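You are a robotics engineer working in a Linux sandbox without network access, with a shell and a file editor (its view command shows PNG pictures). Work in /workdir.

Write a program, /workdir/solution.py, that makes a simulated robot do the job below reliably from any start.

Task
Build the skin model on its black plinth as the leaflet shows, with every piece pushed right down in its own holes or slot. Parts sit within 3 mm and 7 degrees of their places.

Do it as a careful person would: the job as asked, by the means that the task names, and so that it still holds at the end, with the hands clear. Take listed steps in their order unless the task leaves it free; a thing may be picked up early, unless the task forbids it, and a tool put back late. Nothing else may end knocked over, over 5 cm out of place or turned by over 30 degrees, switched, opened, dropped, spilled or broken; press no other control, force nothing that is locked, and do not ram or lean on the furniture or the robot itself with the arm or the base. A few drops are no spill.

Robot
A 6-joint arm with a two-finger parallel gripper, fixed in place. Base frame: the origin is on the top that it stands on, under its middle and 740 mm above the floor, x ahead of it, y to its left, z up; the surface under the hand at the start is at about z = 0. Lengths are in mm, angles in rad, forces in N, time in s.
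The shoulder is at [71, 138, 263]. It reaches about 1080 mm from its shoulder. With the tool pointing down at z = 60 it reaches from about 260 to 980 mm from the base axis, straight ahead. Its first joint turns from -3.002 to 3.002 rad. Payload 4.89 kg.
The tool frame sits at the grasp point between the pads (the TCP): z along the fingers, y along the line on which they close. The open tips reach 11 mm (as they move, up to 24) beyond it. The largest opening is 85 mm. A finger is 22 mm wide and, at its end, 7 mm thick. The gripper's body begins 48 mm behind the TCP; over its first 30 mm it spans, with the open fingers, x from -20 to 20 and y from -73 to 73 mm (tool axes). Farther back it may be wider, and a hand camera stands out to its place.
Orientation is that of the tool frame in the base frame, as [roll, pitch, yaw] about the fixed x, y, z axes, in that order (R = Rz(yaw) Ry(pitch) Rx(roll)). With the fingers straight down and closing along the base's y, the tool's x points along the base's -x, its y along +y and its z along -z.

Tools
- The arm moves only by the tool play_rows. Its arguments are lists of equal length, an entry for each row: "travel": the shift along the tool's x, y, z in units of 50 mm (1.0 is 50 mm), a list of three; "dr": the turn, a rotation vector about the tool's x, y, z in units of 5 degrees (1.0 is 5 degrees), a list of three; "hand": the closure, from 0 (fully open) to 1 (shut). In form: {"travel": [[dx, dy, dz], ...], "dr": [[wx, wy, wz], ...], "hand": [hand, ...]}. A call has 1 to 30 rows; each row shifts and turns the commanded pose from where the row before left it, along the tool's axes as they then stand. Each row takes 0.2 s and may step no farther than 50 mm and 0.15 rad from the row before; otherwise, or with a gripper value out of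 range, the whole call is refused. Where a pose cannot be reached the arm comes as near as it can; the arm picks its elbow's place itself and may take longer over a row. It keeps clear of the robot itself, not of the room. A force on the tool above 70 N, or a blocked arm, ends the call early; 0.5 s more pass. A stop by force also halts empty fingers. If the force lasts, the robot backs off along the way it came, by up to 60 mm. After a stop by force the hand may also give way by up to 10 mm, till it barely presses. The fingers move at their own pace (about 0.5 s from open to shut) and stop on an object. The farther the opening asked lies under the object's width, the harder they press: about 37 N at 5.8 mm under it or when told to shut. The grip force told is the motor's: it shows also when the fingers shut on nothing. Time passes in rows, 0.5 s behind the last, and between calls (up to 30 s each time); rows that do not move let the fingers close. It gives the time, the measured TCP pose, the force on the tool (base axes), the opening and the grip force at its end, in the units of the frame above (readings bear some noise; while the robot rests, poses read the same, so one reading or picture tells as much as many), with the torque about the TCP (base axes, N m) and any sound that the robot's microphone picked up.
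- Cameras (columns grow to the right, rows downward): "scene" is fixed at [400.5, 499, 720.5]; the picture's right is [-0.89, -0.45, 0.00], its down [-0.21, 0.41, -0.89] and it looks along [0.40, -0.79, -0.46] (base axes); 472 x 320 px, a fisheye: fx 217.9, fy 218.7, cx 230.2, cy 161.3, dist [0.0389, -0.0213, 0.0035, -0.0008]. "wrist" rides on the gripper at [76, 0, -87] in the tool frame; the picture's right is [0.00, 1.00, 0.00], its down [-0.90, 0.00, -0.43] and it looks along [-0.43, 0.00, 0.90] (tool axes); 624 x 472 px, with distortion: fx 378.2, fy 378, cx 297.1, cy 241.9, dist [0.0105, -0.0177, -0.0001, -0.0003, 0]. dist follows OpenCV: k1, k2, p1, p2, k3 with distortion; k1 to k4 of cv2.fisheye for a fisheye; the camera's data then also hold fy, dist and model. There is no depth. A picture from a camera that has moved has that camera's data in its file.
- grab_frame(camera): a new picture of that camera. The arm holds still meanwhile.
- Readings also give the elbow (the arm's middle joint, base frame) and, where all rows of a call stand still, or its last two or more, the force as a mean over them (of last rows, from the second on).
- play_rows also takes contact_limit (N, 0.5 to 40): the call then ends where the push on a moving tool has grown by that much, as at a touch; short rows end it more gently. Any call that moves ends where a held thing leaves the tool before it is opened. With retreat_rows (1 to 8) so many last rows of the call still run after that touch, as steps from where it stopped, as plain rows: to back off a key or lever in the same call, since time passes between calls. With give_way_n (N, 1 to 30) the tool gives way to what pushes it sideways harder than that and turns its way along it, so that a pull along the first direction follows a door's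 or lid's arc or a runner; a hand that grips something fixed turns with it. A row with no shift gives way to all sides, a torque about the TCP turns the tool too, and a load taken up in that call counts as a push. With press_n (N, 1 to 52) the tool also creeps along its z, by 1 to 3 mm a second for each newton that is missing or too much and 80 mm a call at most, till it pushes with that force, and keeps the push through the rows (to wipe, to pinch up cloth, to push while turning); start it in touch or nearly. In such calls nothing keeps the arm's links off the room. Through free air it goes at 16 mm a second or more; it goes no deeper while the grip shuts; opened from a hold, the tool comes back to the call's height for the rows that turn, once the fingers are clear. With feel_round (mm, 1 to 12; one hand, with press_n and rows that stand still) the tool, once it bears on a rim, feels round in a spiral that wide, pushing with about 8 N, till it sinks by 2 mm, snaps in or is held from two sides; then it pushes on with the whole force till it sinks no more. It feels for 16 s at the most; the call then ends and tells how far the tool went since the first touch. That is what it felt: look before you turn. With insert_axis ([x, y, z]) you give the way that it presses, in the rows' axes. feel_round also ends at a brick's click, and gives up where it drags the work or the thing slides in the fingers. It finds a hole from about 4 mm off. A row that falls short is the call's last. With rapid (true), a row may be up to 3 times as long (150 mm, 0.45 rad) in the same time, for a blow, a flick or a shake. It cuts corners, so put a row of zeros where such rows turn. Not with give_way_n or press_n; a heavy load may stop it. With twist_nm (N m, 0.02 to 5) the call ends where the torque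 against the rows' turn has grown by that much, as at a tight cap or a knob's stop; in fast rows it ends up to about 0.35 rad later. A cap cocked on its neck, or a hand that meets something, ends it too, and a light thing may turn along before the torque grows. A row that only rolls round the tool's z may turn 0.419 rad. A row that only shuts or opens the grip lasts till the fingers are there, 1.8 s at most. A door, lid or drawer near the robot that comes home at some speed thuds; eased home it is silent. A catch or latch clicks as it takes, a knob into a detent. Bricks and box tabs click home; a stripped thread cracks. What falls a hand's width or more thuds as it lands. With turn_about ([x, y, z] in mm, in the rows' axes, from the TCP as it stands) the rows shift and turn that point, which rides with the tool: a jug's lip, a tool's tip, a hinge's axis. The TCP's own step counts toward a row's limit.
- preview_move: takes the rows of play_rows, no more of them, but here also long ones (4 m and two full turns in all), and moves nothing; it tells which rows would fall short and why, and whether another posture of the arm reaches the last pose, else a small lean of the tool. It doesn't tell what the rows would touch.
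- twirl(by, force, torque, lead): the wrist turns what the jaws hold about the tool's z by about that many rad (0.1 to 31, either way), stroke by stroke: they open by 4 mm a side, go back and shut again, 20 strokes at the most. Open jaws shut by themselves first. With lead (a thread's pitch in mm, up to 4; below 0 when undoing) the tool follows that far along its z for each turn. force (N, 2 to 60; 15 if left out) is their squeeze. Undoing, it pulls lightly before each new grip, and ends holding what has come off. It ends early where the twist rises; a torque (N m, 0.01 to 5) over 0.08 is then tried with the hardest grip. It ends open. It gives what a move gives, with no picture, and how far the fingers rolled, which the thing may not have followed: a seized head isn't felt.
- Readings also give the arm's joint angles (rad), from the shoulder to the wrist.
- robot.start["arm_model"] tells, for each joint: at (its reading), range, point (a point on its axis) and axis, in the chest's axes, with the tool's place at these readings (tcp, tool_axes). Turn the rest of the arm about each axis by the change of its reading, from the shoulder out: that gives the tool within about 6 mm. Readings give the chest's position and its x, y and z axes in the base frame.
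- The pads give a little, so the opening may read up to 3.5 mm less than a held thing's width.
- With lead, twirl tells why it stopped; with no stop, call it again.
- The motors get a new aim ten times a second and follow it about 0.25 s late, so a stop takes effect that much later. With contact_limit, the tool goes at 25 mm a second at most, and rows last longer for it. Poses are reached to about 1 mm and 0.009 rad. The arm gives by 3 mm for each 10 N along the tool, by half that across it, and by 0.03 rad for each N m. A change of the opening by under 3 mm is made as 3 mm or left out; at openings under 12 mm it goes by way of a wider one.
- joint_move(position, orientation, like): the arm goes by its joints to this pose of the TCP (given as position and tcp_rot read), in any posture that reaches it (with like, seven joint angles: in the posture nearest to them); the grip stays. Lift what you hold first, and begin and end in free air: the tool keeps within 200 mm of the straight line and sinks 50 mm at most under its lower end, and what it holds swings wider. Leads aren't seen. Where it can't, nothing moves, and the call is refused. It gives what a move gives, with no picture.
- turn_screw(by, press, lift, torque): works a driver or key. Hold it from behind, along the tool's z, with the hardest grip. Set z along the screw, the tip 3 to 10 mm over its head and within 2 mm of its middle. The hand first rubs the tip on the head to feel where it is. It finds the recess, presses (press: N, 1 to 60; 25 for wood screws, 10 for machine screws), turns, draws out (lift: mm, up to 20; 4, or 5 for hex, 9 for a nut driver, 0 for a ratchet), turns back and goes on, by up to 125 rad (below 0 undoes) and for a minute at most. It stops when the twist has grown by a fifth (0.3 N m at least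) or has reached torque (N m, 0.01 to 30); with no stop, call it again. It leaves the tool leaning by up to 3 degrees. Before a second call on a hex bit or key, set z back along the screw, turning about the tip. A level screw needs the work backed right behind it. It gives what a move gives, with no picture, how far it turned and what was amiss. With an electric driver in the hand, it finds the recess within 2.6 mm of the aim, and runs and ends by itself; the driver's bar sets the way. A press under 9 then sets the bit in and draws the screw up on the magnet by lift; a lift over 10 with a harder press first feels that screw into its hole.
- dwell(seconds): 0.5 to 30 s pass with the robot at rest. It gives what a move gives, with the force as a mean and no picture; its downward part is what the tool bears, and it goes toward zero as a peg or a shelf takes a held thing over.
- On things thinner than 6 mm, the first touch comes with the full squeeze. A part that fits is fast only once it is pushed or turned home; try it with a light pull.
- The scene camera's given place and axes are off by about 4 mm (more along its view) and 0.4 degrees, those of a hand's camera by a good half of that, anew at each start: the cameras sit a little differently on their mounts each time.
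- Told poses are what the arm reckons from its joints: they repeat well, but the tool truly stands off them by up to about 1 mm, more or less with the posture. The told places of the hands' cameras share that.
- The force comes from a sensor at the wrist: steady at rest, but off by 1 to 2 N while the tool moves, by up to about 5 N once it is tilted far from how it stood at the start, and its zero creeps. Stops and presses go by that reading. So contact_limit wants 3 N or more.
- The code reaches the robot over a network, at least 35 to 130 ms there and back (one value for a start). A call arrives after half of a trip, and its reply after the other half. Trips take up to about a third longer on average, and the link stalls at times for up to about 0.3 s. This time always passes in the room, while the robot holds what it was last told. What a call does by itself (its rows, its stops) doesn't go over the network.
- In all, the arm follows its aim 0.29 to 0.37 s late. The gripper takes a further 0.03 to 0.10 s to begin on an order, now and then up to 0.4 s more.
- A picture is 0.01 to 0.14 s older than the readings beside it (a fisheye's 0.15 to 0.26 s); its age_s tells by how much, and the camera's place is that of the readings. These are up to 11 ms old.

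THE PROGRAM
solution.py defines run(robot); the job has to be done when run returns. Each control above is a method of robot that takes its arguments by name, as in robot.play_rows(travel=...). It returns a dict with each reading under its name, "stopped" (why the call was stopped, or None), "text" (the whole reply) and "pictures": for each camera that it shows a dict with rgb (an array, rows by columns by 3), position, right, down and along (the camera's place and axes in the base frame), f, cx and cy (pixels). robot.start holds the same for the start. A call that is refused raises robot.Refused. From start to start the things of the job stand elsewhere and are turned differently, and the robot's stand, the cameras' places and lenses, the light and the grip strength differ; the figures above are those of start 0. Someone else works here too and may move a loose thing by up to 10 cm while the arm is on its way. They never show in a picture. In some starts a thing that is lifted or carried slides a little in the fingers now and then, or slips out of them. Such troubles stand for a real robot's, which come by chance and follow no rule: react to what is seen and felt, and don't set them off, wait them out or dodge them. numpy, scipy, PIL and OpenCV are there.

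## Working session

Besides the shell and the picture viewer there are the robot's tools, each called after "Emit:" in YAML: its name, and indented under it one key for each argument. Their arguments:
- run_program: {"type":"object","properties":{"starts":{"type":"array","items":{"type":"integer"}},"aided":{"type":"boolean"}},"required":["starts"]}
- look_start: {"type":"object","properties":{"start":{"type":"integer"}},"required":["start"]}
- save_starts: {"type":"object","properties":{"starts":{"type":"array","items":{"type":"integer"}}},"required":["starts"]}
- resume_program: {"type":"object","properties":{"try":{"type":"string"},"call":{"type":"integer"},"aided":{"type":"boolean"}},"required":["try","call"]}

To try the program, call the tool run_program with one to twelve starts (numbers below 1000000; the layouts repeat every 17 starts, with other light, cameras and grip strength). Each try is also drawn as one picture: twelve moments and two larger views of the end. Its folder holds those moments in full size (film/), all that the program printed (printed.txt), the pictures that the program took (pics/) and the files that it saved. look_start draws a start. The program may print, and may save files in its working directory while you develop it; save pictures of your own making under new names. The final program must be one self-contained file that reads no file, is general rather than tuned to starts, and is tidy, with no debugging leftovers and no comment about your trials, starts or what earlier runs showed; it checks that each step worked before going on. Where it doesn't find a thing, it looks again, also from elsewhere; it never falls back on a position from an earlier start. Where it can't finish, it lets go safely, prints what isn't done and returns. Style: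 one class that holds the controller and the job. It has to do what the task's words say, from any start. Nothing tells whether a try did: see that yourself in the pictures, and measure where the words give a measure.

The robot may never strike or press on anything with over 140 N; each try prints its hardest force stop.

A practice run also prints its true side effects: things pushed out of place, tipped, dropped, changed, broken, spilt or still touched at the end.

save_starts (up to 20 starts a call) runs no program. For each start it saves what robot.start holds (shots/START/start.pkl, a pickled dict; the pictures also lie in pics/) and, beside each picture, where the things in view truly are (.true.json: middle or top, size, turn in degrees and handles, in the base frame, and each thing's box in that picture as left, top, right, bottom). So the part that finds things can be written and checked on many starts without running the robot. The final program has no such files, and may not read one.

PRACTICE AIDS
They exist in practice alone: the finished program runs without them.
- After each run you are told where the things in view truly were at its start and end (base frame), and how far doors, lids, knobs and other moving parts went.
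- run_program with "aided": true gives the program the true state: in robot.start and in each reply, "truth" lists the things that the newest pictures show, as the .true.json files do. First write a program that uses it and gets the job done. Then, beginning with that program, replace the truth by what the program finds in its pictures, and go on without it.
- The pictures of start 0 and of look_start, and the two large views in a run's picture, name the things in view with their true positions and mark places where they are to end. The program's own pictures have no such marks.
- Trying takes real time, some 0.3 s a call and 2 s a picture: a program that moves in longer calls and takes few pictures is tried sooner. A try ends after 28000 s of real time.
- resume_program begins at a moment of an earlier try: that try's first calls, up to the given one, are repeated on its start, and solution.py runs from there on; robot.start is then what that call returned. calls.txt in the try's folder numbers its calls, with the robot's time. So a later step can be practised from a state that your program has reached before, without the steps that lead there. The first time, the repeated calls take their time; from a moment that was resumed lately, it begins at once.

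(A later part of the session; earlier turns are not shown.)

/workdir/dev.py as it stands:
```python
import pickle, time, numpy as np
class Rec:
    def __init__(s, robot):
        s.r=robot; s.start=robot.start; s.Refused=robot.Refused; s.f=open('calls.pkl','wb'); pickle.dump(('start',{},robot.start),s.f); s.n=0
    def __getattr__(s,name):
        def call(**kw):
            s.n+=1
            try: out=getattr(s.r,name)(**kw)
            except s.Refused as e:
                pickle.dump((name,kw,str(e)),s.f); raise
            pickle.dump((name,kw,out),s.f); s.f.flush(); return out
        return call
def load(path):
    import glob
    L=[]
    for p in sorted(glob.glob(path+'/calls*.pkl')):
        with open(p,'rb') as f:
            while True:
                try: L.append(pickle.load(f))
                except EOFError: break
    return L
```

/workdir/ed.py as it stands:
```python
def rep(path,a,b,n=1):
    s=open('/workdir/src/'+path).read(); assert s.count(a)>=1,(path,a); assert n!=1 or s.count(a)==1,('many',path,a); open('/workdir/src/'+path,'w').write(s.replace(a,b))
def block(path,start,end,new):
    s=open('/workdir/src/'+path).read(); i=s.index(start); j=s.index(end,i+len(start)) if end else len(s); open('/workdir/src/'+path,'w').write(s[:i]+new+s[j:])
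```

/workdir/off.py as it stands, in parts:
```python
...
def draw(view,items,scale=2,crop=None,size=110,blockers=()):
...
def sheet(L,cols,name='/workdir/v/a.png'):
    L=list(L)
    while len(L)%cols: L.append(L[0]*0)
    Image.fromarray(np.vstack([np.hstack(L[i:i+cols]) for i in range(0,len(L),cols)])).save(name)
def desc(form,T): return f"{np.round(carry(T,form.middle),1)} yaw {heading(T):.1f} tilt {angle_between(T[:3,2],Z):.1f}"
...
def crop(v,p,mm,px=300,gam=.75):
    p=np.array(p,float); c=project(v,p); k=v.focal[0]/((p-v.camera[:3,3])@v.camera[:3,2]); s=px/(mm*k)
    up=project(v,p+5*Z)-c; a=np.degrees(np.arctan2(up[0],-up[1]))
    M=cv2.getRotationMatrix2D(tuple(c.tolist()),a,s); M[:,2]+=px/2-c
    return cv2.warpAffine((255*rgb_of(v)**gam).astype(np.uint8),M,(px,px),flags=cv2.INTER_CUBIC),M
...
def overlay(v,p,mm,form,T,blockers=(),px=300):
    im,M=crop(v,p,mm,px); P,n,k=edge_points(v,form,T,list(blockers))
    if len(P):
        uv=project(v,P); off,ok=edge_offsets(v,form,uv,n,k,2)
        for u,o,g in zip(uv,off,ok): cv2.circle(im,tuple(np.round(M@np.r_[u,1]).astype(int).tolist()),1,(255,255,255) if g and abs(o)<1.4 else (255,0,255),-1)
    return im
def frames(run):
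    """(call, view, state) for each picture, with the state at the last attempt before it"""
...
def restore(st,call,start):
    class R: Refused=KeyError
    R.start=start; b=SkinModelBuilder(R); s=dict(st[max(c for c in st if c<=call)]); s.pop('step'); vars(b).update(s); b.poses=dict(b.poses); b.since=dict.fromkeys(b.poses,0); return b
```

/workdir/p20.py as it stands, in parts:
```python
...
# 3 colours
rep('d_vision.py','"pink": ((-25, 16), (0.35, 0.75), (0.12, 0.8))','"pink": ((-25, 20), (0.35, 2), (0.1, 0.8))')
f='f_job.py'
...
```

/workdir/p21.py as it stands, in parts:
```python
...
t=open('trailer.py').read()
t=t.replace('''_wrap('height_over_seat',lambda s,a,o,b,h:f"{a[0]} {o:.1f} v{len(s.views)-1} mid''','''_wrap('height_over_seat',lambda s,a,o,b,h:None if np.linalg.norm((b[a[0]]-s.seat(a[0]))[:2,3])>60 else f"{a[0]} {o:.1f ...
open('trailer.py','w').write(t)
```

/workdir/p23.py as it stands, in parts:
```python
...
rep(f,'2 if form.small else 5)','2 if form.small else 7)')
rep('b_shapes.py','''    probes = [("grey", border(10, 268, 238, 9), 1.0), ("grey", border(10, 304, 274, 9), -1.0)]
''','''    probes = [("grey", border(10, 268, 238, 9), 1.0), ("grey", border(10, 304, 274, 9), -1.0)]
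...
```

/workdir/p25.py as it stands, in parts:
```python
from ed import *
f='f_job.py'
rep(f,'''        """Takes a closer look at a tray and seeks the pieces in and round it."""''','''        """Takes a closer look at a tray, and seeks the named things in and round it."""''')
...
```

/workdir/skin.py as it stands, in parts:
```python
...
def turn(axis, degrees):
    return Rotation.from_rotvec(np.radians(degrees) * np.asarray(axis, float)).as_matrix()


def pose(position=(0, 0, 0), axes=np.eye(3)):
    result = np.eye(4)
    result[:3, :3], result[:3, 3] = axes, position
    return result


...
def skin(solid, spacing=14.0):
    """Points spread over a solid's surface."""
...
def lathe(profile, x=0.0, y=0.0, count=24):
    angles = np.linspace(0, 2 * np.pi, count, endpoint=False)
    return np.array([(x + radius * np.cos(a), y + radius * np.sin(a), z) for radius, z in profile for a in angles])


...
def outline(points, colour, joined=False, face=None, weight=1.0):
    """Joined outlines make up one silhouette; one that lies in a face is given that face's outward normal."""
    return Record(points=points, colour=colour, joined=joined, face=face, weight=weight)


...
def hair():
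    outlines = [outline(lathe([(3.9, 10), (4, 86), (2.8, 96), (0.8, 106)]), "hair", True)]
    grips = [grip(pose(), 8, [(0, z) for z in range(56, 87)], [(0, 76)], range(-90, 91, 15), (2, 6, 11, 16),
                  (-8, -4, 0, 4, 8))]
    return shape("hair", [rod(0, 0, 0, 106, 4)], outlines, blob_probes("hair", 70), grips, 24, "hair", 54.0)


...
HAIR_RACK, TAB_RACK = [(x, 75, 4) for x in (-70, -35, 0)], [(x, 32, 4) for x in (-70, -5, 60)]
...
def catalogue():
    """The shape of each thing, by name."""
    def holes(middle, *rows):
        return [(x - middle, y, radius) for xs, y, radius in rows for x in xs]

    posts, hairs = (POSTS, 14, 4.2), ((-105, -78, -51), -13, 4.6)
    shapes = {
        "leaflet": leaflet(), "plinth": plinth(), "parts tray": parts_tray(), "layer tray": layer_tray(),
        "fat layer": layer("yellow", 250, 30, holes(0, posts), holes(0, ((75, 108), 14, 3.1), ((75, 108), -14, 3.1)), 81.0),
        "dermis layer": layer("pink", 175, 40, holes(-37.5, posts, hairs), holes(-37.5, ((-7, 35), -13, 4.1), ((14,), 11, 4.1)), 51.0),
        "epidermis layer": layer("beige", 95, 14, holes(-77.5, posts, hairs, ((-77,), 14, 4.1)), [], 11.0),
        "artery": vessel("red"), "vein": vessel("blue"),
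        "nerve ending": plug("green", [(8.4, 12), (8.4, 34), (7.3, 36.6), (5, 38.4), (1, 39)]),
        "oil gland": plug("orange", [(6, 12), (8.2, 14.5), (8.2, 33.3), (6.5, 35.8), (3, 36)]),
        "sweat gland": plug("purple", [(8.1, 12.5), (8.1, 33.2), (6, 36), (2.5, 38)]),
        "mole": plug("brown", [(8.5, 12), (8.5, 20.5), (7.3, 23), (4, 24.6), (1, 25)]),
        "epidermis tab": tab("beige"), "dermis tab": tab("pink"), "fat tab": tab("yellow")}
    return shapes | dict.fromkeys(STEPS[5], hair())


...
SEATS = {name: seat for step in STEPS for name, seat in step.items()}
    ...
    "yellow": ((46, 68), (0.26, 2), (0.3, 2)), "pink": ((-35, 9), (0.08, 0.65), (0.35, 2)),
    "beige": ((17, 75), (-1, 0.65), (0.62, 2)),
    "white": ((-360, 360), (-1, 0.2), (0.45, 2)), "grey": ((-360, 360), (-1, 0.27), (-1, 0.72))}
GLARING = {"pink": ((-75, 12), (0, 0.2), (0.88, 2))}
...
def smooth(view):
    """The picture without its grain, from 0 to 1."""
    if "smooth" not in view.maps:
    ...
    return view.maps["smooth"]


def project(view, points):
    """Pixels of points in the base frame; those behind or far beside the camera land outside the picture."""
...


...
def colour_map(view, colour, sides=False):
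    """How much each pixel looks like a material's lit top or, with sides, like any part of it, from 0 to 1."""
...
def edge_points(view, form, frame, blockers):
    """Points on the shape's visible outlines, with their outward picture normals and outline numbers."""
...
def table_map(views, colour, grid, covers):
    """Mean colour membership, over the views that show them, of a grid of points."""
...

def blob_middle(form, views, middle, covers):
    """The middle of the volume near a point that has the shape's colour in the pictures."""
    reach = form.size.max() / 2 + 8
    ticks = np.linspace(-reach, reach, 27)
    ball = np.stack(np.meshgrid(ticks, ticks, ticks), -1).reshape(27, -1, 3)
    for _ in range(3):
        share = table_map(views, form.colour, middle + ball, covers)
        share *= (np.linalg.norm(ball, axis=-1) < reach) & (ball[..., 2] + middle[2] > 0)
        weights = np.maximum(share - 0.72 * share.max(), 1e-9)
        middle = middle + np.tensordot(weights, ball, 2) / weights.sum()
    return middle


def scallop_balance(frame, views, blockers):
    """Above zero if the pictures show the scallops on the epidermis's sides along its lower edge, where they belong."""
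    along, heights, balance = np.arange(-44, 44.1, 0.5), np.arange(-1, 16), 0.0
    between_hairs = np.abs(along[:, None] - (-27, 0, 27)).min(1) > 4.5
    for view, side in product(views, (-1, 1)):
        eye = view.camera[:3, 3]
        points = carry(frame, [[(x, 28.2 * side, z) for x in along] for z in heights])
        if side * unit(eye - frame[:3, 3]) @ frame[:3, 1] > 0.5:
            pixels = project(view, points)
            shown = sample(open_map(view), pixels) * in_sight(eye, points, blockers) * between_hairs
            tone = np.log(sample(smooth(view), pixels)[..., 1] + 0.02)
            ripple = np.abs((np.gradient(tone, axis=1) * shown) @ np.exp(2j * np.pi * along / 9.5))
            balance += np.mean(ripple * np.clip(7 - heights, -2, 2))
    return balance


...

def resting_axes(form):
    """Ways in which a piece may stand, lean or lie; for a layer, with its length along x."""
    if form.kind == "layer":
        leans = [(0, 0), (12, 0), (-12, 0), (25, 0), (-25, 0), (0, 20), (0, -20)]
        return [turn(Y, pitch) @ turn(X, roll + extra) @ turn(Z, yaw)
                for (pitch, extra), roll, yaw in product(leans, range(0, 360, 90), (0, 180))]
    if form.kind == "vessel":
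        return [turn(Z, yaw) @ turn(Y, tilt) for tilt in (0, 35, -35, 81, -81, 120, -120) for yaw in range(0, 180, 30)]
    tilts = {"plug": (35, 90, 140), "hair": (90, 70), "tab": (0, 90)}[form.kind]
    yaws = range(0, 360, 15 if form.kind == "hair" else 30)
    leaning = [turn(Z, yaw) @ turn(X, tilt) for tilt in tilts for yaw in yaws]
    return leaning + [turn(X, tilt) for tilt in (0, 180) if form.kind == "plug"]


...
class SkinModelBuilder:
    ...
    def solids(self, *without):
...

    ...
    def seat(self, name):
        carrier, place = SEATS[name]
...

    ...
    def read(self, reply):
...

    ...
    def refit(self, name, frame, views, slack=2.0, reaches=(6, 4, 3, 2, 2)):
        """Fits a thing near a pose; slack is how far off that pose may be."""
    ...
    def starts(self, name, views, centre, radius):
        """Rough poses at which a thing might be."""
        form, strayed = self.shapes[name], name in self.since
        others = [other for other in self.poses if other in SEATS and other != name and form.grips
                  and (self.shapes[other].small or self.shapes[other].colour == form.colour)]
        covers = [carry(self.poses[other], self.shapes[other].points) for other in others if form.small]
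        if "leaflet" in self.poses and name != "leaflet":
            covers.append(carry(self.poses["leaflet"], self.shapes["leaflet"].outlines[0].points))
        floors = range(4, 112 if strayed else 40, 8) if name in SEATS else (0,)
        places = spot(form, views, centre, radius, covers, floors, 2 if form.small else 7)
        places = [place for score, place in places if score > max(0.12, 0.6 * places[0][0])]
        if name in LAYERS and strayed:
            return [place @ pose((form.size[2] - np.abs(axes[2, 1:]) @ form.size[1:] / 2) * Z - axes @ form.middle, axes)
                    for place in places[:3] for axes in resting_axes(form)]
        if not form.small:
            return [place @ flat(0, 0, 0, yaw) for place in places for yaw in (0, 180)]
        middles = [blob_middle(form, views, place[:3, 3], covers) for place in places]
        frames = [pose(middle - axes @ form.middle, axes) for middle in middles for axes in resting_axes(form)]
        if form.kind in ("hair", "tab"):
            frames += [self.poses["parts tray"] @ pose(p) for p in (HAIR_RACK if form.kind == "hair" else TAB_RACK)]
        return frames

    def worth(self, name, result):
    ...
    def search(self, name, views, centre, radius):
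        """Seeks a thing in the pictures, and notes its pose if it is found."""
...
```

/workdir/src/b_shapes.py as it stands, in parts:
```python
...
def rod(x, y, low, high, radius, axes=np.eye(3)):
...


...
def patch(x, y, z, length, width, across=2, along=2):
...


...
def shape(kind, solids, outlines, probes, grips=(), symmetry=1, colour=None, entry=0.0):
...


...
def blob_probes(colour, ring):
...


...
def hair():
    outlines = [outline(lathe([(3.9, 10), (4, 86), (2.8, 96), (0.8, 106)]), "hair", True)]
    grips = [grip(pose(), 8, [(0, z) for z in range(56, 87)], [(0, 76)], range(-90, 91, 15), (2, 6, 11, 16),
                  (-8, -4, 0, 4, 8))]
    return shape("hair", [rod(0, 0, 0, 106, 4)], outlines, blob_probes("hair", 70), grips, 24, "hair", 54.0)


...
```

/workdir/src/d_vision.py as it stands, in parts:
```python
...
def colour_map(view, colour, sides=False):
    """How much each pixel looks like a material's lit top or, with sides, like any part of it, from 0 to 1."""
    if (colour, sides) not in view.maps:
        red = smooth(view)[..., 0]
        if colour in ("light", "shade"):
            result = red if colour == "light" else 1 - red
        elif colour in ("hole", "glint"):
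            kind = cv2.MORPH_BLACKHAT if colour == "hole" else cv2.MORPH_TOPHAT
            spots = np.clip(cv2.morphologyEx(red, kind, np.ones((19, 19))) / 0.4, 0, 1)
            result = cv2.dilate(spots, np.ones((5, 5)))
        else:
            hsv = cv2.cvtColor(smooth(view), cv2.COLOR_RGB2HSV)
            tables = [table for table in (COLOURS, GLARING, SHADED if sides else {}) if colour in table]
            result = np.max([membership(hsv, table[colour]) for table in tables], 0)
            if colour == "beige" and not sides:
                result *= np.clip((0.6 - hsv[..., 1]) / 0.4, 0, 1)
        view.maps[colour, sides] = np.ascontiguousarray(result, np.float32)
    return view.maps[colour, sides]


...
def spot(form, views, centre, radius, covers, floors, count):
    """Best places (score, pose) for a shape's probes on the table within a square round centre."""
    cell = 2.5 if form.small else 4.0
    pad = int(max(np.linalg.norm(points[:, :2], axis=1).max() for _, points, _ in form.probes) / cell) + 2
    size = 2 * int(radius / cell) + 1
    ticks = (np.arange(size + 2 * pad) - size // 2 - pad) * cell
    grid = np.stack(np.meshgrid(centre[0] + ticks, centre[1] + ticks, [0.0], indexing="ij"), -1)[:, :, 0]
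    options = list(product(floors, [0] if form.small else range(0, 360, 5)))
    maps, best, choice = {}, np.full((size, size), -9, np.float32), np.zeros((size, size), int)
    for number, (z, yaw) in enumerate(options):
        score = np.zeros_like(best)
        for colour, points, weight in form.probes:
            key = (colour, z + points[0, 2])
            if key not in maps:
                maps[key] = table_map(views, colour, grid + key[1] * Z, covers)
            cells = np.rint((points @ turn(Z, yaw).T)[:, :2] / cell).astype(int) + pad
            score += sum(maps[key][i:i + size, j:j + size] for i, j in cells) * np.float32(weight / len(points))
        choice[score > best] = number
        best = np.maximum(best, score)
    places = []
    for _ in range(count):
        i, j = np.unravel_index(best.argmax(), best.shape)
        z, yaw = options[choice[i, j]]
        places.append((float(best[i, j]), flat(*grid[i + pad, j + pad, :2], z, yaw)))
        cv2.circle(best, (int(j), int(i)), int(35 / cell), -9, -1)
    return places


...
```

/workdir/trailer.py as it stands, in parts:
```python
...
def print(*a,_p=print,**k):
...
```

```bash
cd /workdir && rm -f v/a.png && cat > t56.py <<'E'
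from off import *
out=[]
def hairs(V,c0):
    for v in V:
        if v.call>c0:
            h=[t for t in v.truth if 'hair' in t['name'] and 30<t['tilt']<150]
            if h: return h
for run,c0 in (('024_start56',607),('024_start45',432),('024_start45',684),('024_start59',663)):
    V,st,s0=frames(run); H=hairs(V,c0); print(run,c0,[(t['centre'],t['tilt'],t.get('turn')) for t in H]); p=np.array(H[-1]['centre'],float)
    if c0==684: p=np.array(max(H,key=lambda t:np.linalg.norm(np.array(t['centre'])-(369,-319,4)))['centre'],float)
    vs=[v for v in V if v.call>c0 and np.all(np.abs(project(v,p)-v.centre)<.9*v.centre)]
    vs=sorted(vs[:12],key=lambda v:np.linalg.norm(v.camera[:3,3]-p))[:4]
    out+=[crop(v,p,130,270)[0] for v in vs]; print([v.call for v in vs])
sheet(out,4)
E
python3 t56.py
```

```text
024_start56 607 [([600.0, -340.0, 4.0], 90, None)]
[621, 616, 618, 644]
024_start45 432 [([404.0, -255.0, 15.0], 78, None)]
[439, 437, 441, 443]
024_start45 684 [([403.0, -254.0, 15.0], 78, None), ([375.0, -329.0, 4.0], 90, None)]
[697, 687, 711, 715]
024_start59 663 [([600.0, 137.0, 4.0], 90, None)]
[677, 674, 672, 708]
```

View /workdir/v/a.png

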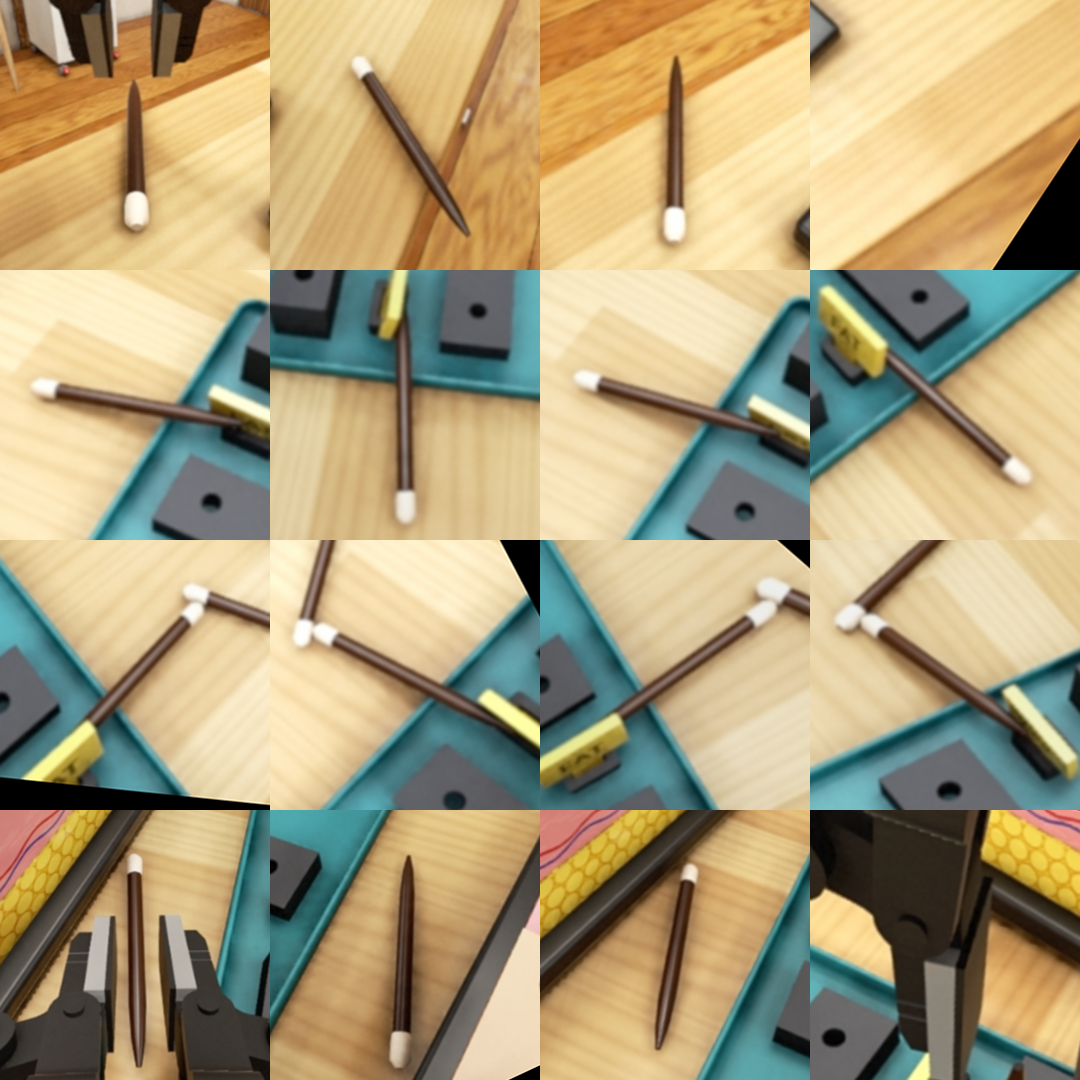

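```bash
cd /workdir && cp -r src src_024 && python3 - <<'E'
from ed import *
rep('b_shapes.py','''    outlines = [outline(lathe([(3.9, 10), (4, 86), (2.8, 96), (0.8, 106)]), "hair", True)]
''','''    outlines = [outline(lathe([(3.9, 11), (3.9, 70), (3.2, 88), (2.2, 98), (0.8, 106)]), "hair", True),
                outline(lathe([(2, 0), (4, 2), (4.1, 11)]), "white")]
''')
block('d_vision.py','def blob_middle(','def scallop_balance','''def blob(form, views, middle, covers):
    """The middle and the long axis of the volume near a point that has the shape's colour in the pictures."""
    reach = form.size.max() / 2 + 8
    ticks = np.linspace(-reach, reach, 41)
    ball = np.stack(np.meshgrid(ticks, ticks, ticks), -1).reshape(-1, 41 * 41, 3)
    for _ in range(3):
        share = table_map(views, form.colour, middle + ball, covers)
        share *= (np.linalg.norm(ball, axis=-1) < reach) & (ball[..., 2] + middle[2] > 0)
        weights = np.maximum(share - 0.72 * share.max(), 1e-9)
        middle = middle + np.tensordot(weights, ball, 2) / weights.sum()
    return middle, np.linalg.eigh(np.cov(ball.reshape(-1, 3).T, aweights=weights.ravel()))[1][:, -1]


''')
block('d_vision.py','def resting_axes(form):',None,'''def resting_axes(form, long_axis=X):
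    """Ways in which a piece may stand, lean or lie; a layer or a hair has its length along the long axis."""
    if form.kind == "layer":
        leans = [(0, 0), (12, 0), (-12, 0), (25, 0), (-25, 0), (0, 20), (0, -20)]
        lying = [turn(Y, pitch) @ turn(X, roll + extra) @ turn(Z, yaw)
                 for (pitch, extra), roll, yaw in product(leans, range(0, 360, 90), (0, 180))]
        return lying + [turn(Z, yaw) @ turn(Y, pitch) for pitch in (90, -90) for yaw in range(0, 180, 30)]
    if form.kind == "hair":
        return [Rotation.align_vectors([sign * long_axis], [Z])[0].as_matrix() for sign in (1, -1)]
    if form.kind == "vessel":
        return [turn(Z, yaw) @ turn(Y, tilt) for tilt in (0, 35, -35, 81, -81, 120, -120) for yaw in range(0, 180, 30)]
    tilts = (35, 90, 140) if form.kind == "plug" else (0, 60, 90, 120)
    leaning = [turn(Z, yaw) @ turn(X, tilt) for tilt in tilts for yaw in range(0, 360, 30)]
    return leaning + [turn(X, tilt) for tilt in (0, 180) if form.kind == "plug"]
''')
rep('f_job.py','''floors, 2 if form.small else 7)''','''floors, 2 if form.small and form.kind != "hair" else 7)''')
rep('f_job.py','''        middles = [blob_middle(form, views, place[:3, 3], covers) for place in places]
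        frames = [pose(middle - axes @ form.middle, axes) for middle in middles for axes in resting_axes(form)]
        if form.kind in ("hair", "tab"):
            frames += [self.poses["parts tray"] @ pose(p) for p in (HAIR_RACK if form.kind == "hair" else TAB_RACK)]
        return frames
''','''        blobs = [blob(form, views, place[:3, 3], covers) for place in places]
        frames = [pose(middle + shift * long_axis - axes @ form.middle, axes) for middle, long_axis in blobs
                  for axes in resting_axes(form, long_axis) for shift in ((-14, 0, 14) if form.kind == "hair" else (0,))]
        if form.kind in ("hair", "tab"):
            frames += [self.poses["parts tray"] @ pose(p) for p in (HAIR_RACK if form.kind == "hair" else TAB_RACK)]
        return frames + ([self.seat(name)] if strayed and SEATS[name][0] in self.built + ["plinth"] else [])
''')
rep('f_job.py','''np.abs(axes[2, 1:]) @ form.size[1:] / 2''','''np.abs(axes[2]) @ form.size / 2''') if 0 else None
E
sh mkdev.sh; cat > t57.py <<'E'
from off import *
import skin
out=[]
for run,c0,n in (('024_start56',607,'first hair'),('024_start45',432,'first hair'),('024_start45',684,'third hair'),('024_start59',663,'second hair')):
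    V,st,s0=frames(run); b=restore(st,c0+1,s0); b.views=V; b.since[n]=0
    if c0==684: b.poses['first hair']=keep
    vs=[v for v in V if v.call>c0][:3]; t=time.time(); c=b.lost[n]
    ok=b.search(n,vs,c,220); form=b.shapes[n]
    print(run,ok,desc(form,b.poses[n]) if ok else None,round(time.time()-t,1),[(t['centre'],t['tilt']) for t in vs[0].truth if 'hair' in t['name'] and t['tilt']>30])
    if ok:
        keep=b.poses[n]
        vs2=[v for v in V if v.call>c0][3:6] if c0 in(607,663) else vs
        r=b.refit(n,b.poses[n],vs2); print(r.matches,r.counts,desc(form,r.pose))
        out+=[overlay(v,b.middle(n),130,form,r.pose,b.solids(n),360) for v in vs2]
sheet(out,3)
E
rm -f v/a.png; python3 t57.py
```

```text
1689 skin.py
024_start56 True [ 602.  -341.3    3.3] yaw 53.8 tilt 90.0 1.3 [([600.0, -340.0, 4.0], 90)]
[np.float64(0.9475081122649545), np.float64(0.8998529544888404), np.float64(0.8115586969774131)] [101.0, 96.0, 111.0] [ 601.9 -341.3    3.2] yaw 55.3 tilt 90.9
024_start45 False None 1.0 [([404.0, -255.0, 15.0], 78)]
024_start45 False None 0.9 [([403.0, -254.0, 15.0], 78), ([375.0, -329.0, 4.0], 90)]
024_start59 True [602.3 136.7   4.1] yaw 64.3 tilt 90.0 1.4 [([600.0, 137.0, 4.0], 90)]
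[np.float64(0.9154684145237856), np.float64(0.8524646832302131), np.float64(0.8828752379868792)] [97.0, 108.0, 103.0] [602.5 136.1   3.4] yaw 70.4 tilt 92.5
```

View /workdir/v/a.png

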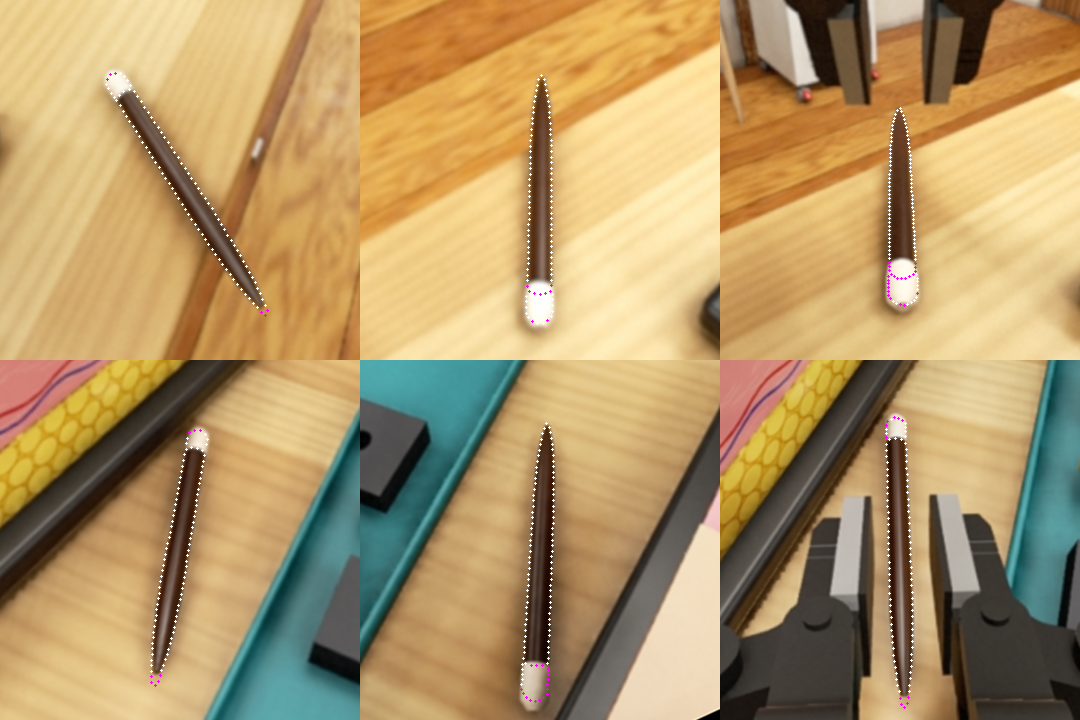

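```bash
cd /workdir && python3 - <<'E'
from ed import *
rep('b_shapes.py','''[(3.9, 11), (3.9, 70), (3.2, 88), (2.2, 98), (0.8, 106)]), "hair", True),
                outline(lathe([(2, 0), (4, 2), (4.1, 11)]), "white")]''','''[(3.9, 13), (3.9, 72), (3.3, 89), (2.3, 99), (0.8, 106)]), "hair", True),
                outline(lathe([(2.5, 0), (4.2, 2.5), (4.2, 13)]), "root", True)]''')
rep('d_vision.py','''    "beige": ((17, 75), (-1, 0.65), (0.62, 2)),
''','''    "beige": ((17, 75), (-1, 0.65), (0.62, 2)), "root": ((-360, 360), (-1, 0.36), (0.35, 2)),
''')
E
sh mkdev.sh; cat > t58.py <<'E'
from off import *
import skin
run,c0,n='024_start45',432,'first hair'
V,st,s0=frames(run); b=restore(st,c0+1,s0); b.views=V; b.since[n]=0
vs=[v for v in V if v.call>c0][:3]; c=b.lost[n]; form=b.shapes[n]
sp=skin.spot
def spot2(*a):
    r=sp(*a); print([(round(s,2),p[:3,3].round().tolist()) for s,p in r]); return r
skin.spot=spot2
F=b.starts(n,vs,c,220)
for f in F[::3]: print(desc(form,f), end=' | ')
out=[]
for v in vs: out+=[(255*smooth(v)).astype(np.uint8)[::-1,::-1]]
for v in vs: out+=[np.dstack([(255*colour_map(v,'hair')).astype(np.uint8)]*3)[::-1,::-1]]
sheet([cv2.resize(o,None,fx=.75,fy=.75) for o in out],3)
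E
rm -f v/a.png; python3 t58.py
```

```text
1689 skin.py
[(0.9, [315.0, -379.0, 4.0]), (0.87, [152.0, -196.0, 76.0]), (0.86, [185.0, -172.0, 108.0]), (0.83, [170.0, -29.0, 108.0]), (0.83, [152.0, -156.0, 76.0]), (0.8, [162.0, -109.0, 92.0]), (0.79, [172.0, -64.0, 100.0])]
[ 333.9 -382.1   23.8] yaw 152.2 tilt 118.3 | [ 333.9 -382.1   23.8] yaw 9.6 tilt 61.7 | [ 142.2 -155.7   76.5] yaw 2.3 tilt 50.1 | [ 142.2 -155.7   76.5] yaw 169.6 tilt 129.9 | [ 159.9 -150.8   91.2] yaw -2.6 tilt 47.3 | [ 159.9 -150.8   91.2] yaw -166.1 tilt 132.7 | [151.  -55.   84.4] yaw 11.2 tilt 96.8 | [151.  -55.   84.4] yaw 8.8 tilt 83.2 | [ 146.4 -132.8   78.3] yaw 15.5 tilt 64.5 | [ 146.4 -132.8   78.3] yaw 42.1 tilt 115.5 | [ 147.8 -108.6   79. ] yaw 16.0 tilt 57.7 | [ 147.8 -108.6   79. ] yaw 65.5 tilt 122.3 | [157.3 -94.4  87.6] yaw 12.7 tilt 97.4 | [157.3 -94.4  87.6] yaw 9.8 tilt 82.6 | [ 344.6 -200.1   57.1] yaw 90.0 tilt 0.0 | [ 529.5 -441.6  100.8] yaw -179.1 tilt 0.3 | 
```

View /workdir/v/a.png

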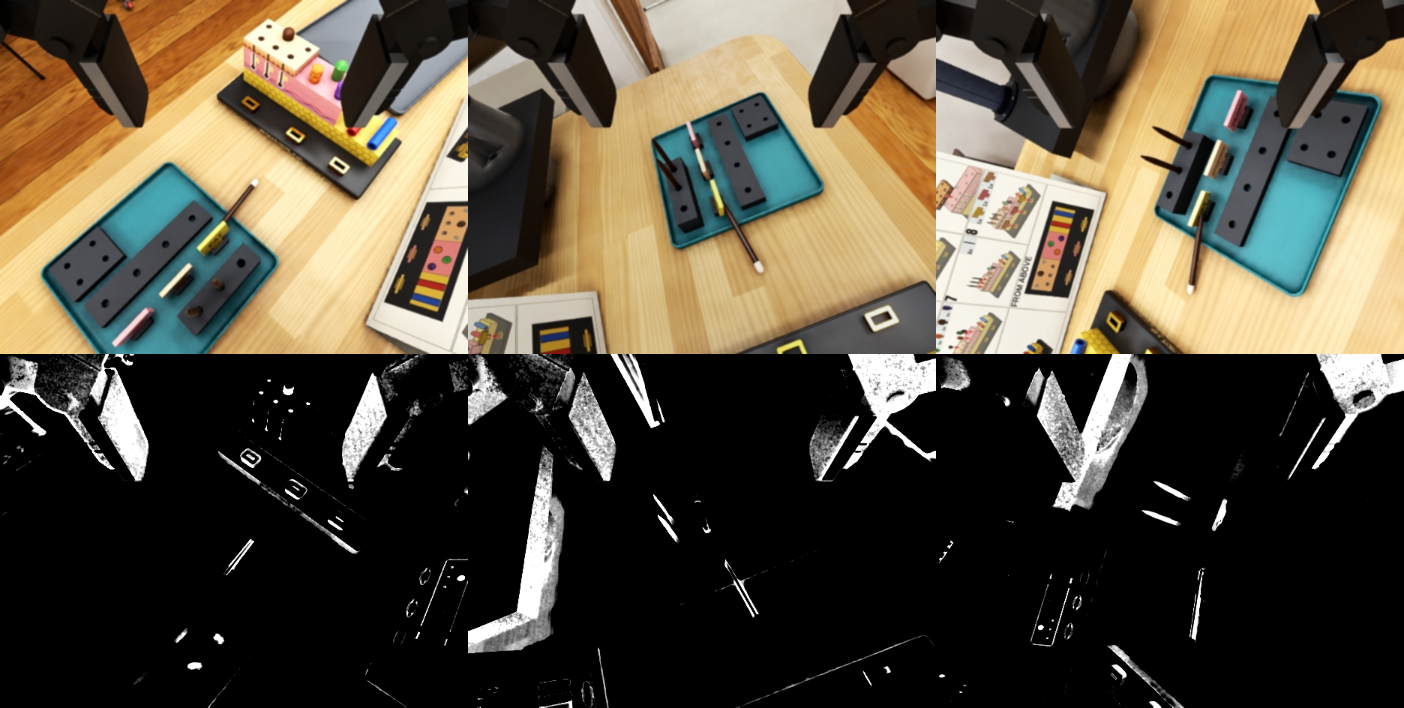

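```bash
cd /workdir && python3 - <<'E'
from ed import *
rep('b_shapes.py','''    return shape("hair", [rod(0, 0, 0, 106, 4)], outlines, blob_probes("hair", 70), grips, 24, "hair", 54.0)''',
'''    probes = [("hair", patch(0, 0, 0, 50, 0, 1, 9), 1.0), ("hair", patch(0, 0, 0, 50, 24, 2, 5), -1.6)]
    return shape("hair", [rod(0, 0, 0, 106, 4)], outlines, probes, grips, 24, "hair", 54.0)''')
rep('d_vision.py','''[0] if form.small else range(0, 360, 5)))''','''[0] if form.kind in ("plug", "vessel", "tab") else range(0, 360, 5)))''')
rep('d_vision.py','''                result *= np.clip((0.6 - hsv[..., 1]) / 0.4, 0, 1)
''','''                result *= np.clip((0.6 - hsv[..., 1]) / 0.4, 0, 1)
            if colour == "hair" and not sides:
                result = cv2.morphologyEx(result, cv2.MORPH_CLOSE, np.ones((5, 5)))
''')
rep('f_job.py','''2 if form.small and form.kind != "hair" else 7)''','''3 if form.small else 7)''')
E
sh mkdev.sh; rm -f v/a.png; python3 t58.py | head -1; python3 t57.py
```

```text
1692 skin.py
[(0.95, [405.0, -262.0, 12.0]), (0.79, [317.0, -376.0, 12.0]), (0.59, [407.0, -396.0, 4.0])]
024_start56 True [ 601.2 -340.7    3.3] yaw 54.0 tilt 90.0 0.9 [([600.0, -340.0, 4.0], 90)]
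[np.float64(0.9678982543359016), np.float64(0.9975635103582126), np.float64(0.9105674981426528)] [96.0, 89.0, 101.0] [ 601.2 -340.8    3.3] yaw 55.6 tilt 91.1
024_start45 True [ 403.4 -254.    15.2] yaw 6.6 tilt 78.1 0.9 [([404.0, -255.0, 15.0], 78)]
[np.float64(0.6978279968993768), np.float64(0.8968387033952533), np.float64(0.7960534166563249)] [60.0, 74.0, 72.0] [ 403.4 -254.    15.2] yaw 6.6 tilt 78.2
024_start45 True [ 374.1 -329.7    4.7] yaw -62.5 tilt 90.0 1.0 [([403.0, -254.0, 15.0], 78), ([375.0, -329.0, 4.0], 90)]
[np.float64(0.9766375191426755), np.float64(0.9715882995165351), np.float64(0.934938376264511)] [70.0, 77.0, 45.0] [ 374.1 -329.7    4.7] yaw -64.0 tilt 90.7
024_start59 True [601.6 137.    4.1] yaw 64.3 tilt 90.0 1.0 [([600.0, 137.0, 4.0], 90)]
[np.float64(0.9864904213240655), np.float64(0.9234097725346313), np.float64(0.9570933693294675)] [90.0, 104.0, 99.0] [600.7 137.    3.4] yaw 67.3 tilt 91.3
```

View /workdir/v/a.png

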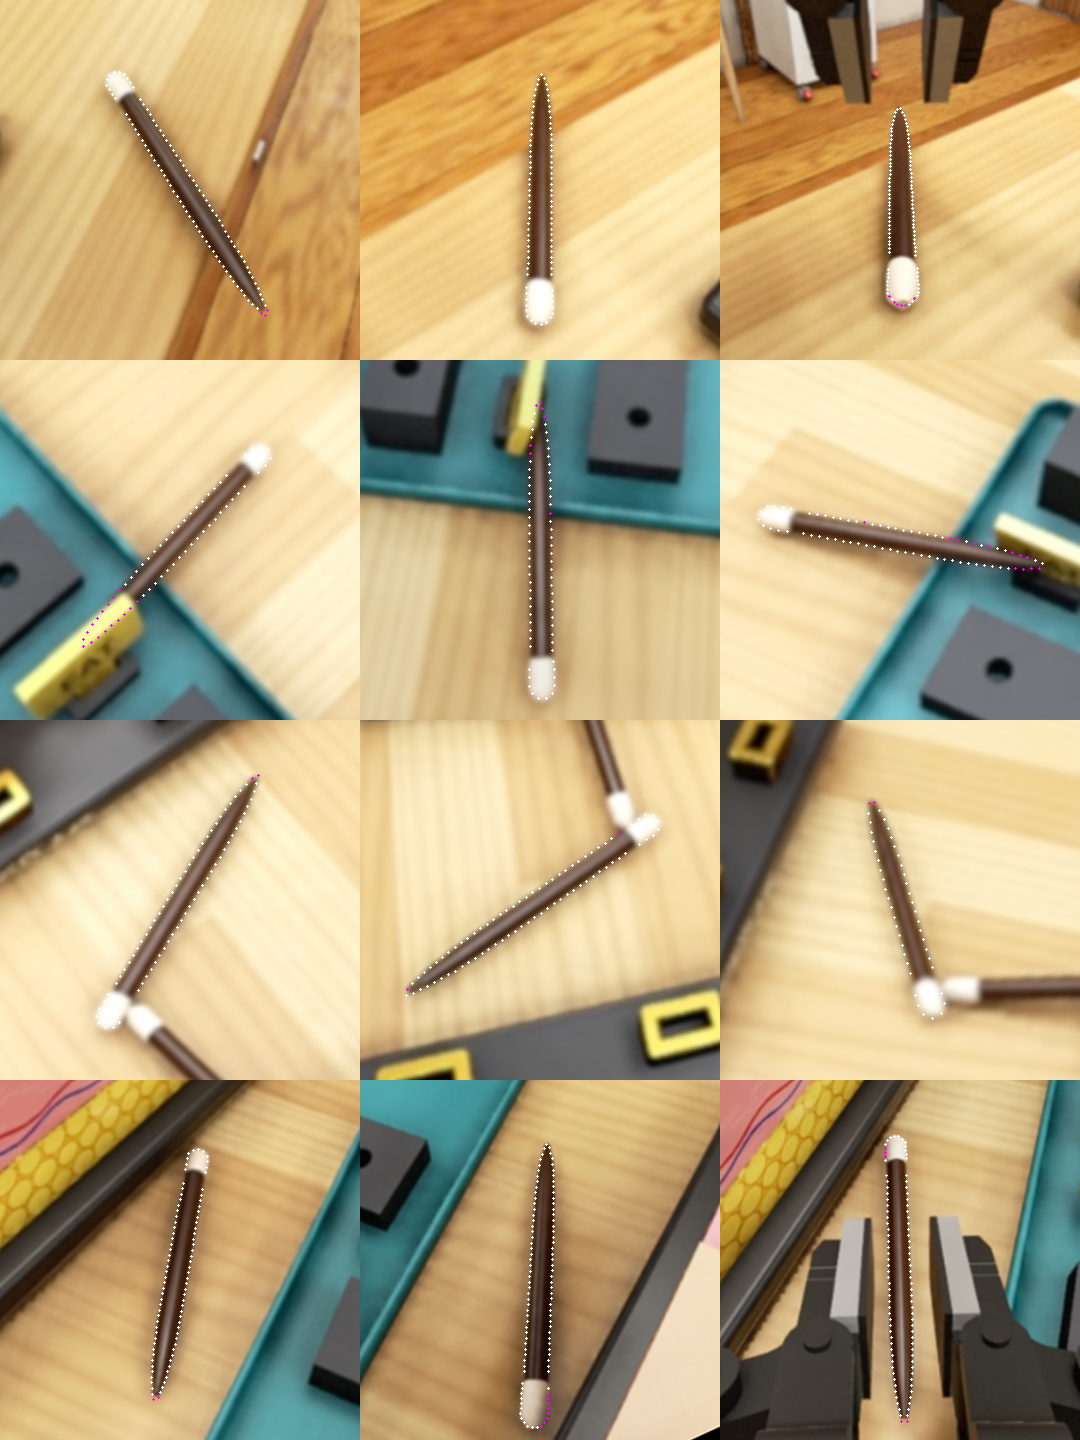

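```bash
cd /workdir && rm -f v/a.png && cat > t59.py <<'E'
from off import *
out=[]
for run,c,n in (('024_start45',602,'second hair'),('024_start72',95,'fat layer')):
    V,st,s0=frames(run); b=restore(st,c+1,s0)
    vs=[v for v in V if v.call<=c][-2:]
    print({k:desc(b.shapes[k],T) for k,T in b.poses.items() if 'hair' in k or k==n})
    for v in vs: out.append(cv2.resize(draw(v,[(b.shapes[n],b.poses[n])],1,blockers=b.solids(n)),None,fx=1,fy=1)); print(len(edge_points(v,b.shapes[n],b.poses[n],[])[0]),v.gap)
sheet(out,2)
E
python3 t59.py; grep -h check_hold runs/02[04]_*/dev.txt | sed -E 's/.*check_hold ([a-z]+ ?[a-z]*) .* k ([0-9.]+) s ([0-9.]+).*/\2 \3 \1/' | awk '{m=$1>$2?$1:$2; if(m<0.6) print}' | sort -n | head -40 | tr '\n' ';'; grep -h check_hold runs/02[04]_*/dev.txt | wc -l
```

```text
{'third hair': '[ 344.7 -130.    56.4] yaw 90.0 tilt 0.1', 'second hair': '[ 344.5 -164.7   55.9] yaw 90.1 tilt 0.7', 'first hair': '[ 343.9 -165.    71.9] yaw 90.1 tilt 2.2'}
65 85.1
13 23.5
{'third hair': '[717.9 230.1  56.4] yaw 45.0 tilt 0.1', 'second hair': '[693.  205.4  56.6] yaw 45.0 tilt 0.1', 'first hair': '[668.2 180.8  56.8] yaw 45.0 tilt 0.4', 'fat layer': '[647.   23.5  28.5] yaw 122.5 tilt 90.0'}
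150 85.2
0 46.5
0.00 0.00 dermis layer;0.16 0.34 first hair;0.59 0.58 oil gland;182
```

View /workdir/v/a.png

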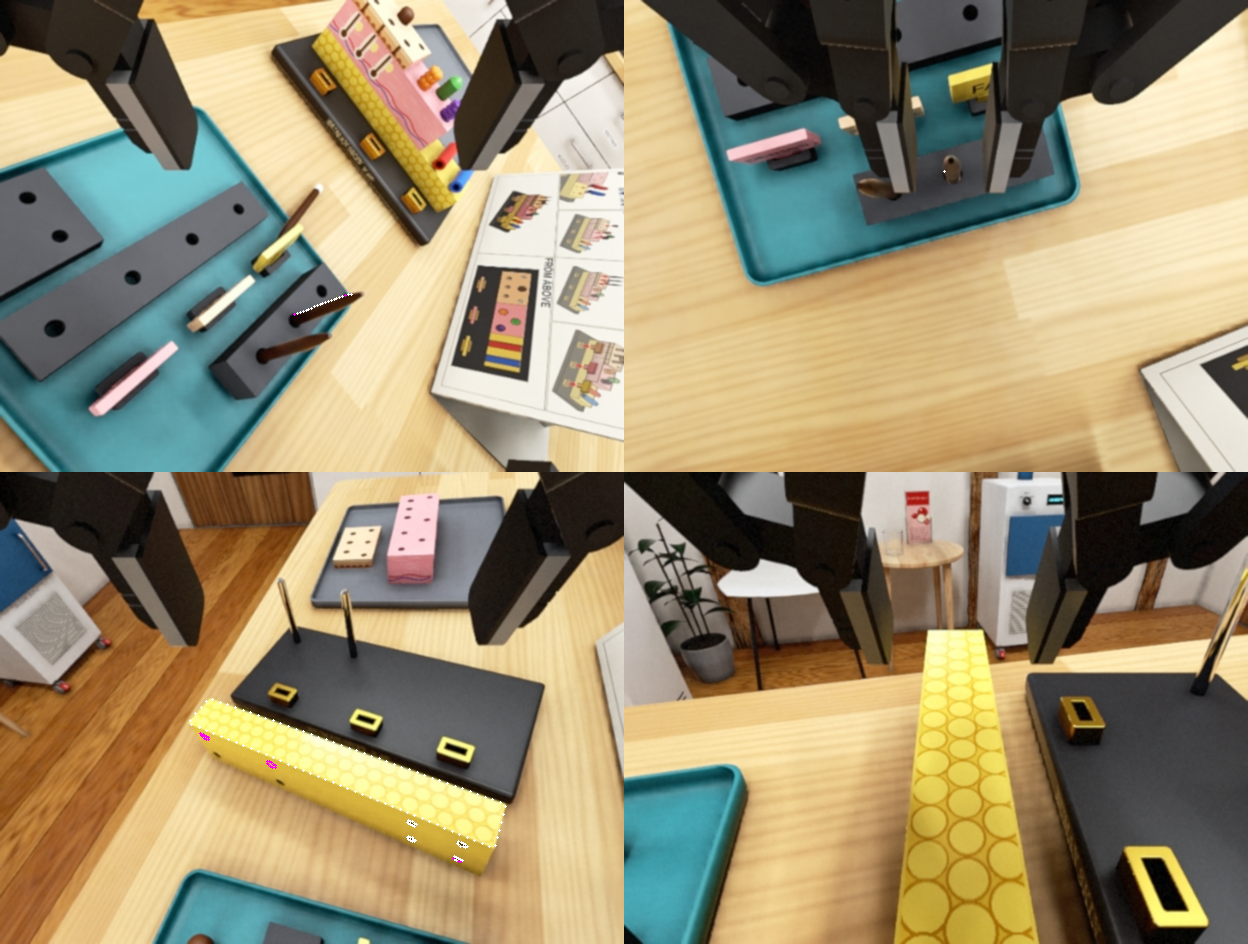

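```bash
cd /workdir && rm -f v/a.png && cat > t60.py <<'E'
from off import *
import re,glob
out=[]
for run in sorted(glob.glob('runs/024_*')):
    txt=open(run+'/dev.txt').read()
    for m in re.finditer(r'\[(\d+)\] INJECT (dermis layer)',txt):
        c=int(m.group(1)); V,st,s0=frames(run[5:])
        vs=[v for v in V if v.call>c][:5]
        T=[t for v in vs for t in v.truth if t['name']=='dermis layer']
        if not T: continue
        print(run,c,T[0]['centre'],T[0]['tilt'])
        if T[0]['tilt']>45: out+=[crop(v,T[0]['centre'],220,270)[0] for v in vs]
sheet(out,5)
E
python3 t60.py
```

```text
runs/024_start45 97 [419.0, -703.0, 24.0] 0
runs/024_start50 120 [468.0, -556.0, 32.0] 10
runs/024_start56 119 [442.0, -624.0, 36.0] 2
runs/024_start59 135 [353.0, -133.0, 29.0] 10
runs/024_start61 120 [441.0, -197.0, 35.0] 13
runs/024_start69 132 [388.0, -138.0, 32.0] 90
```

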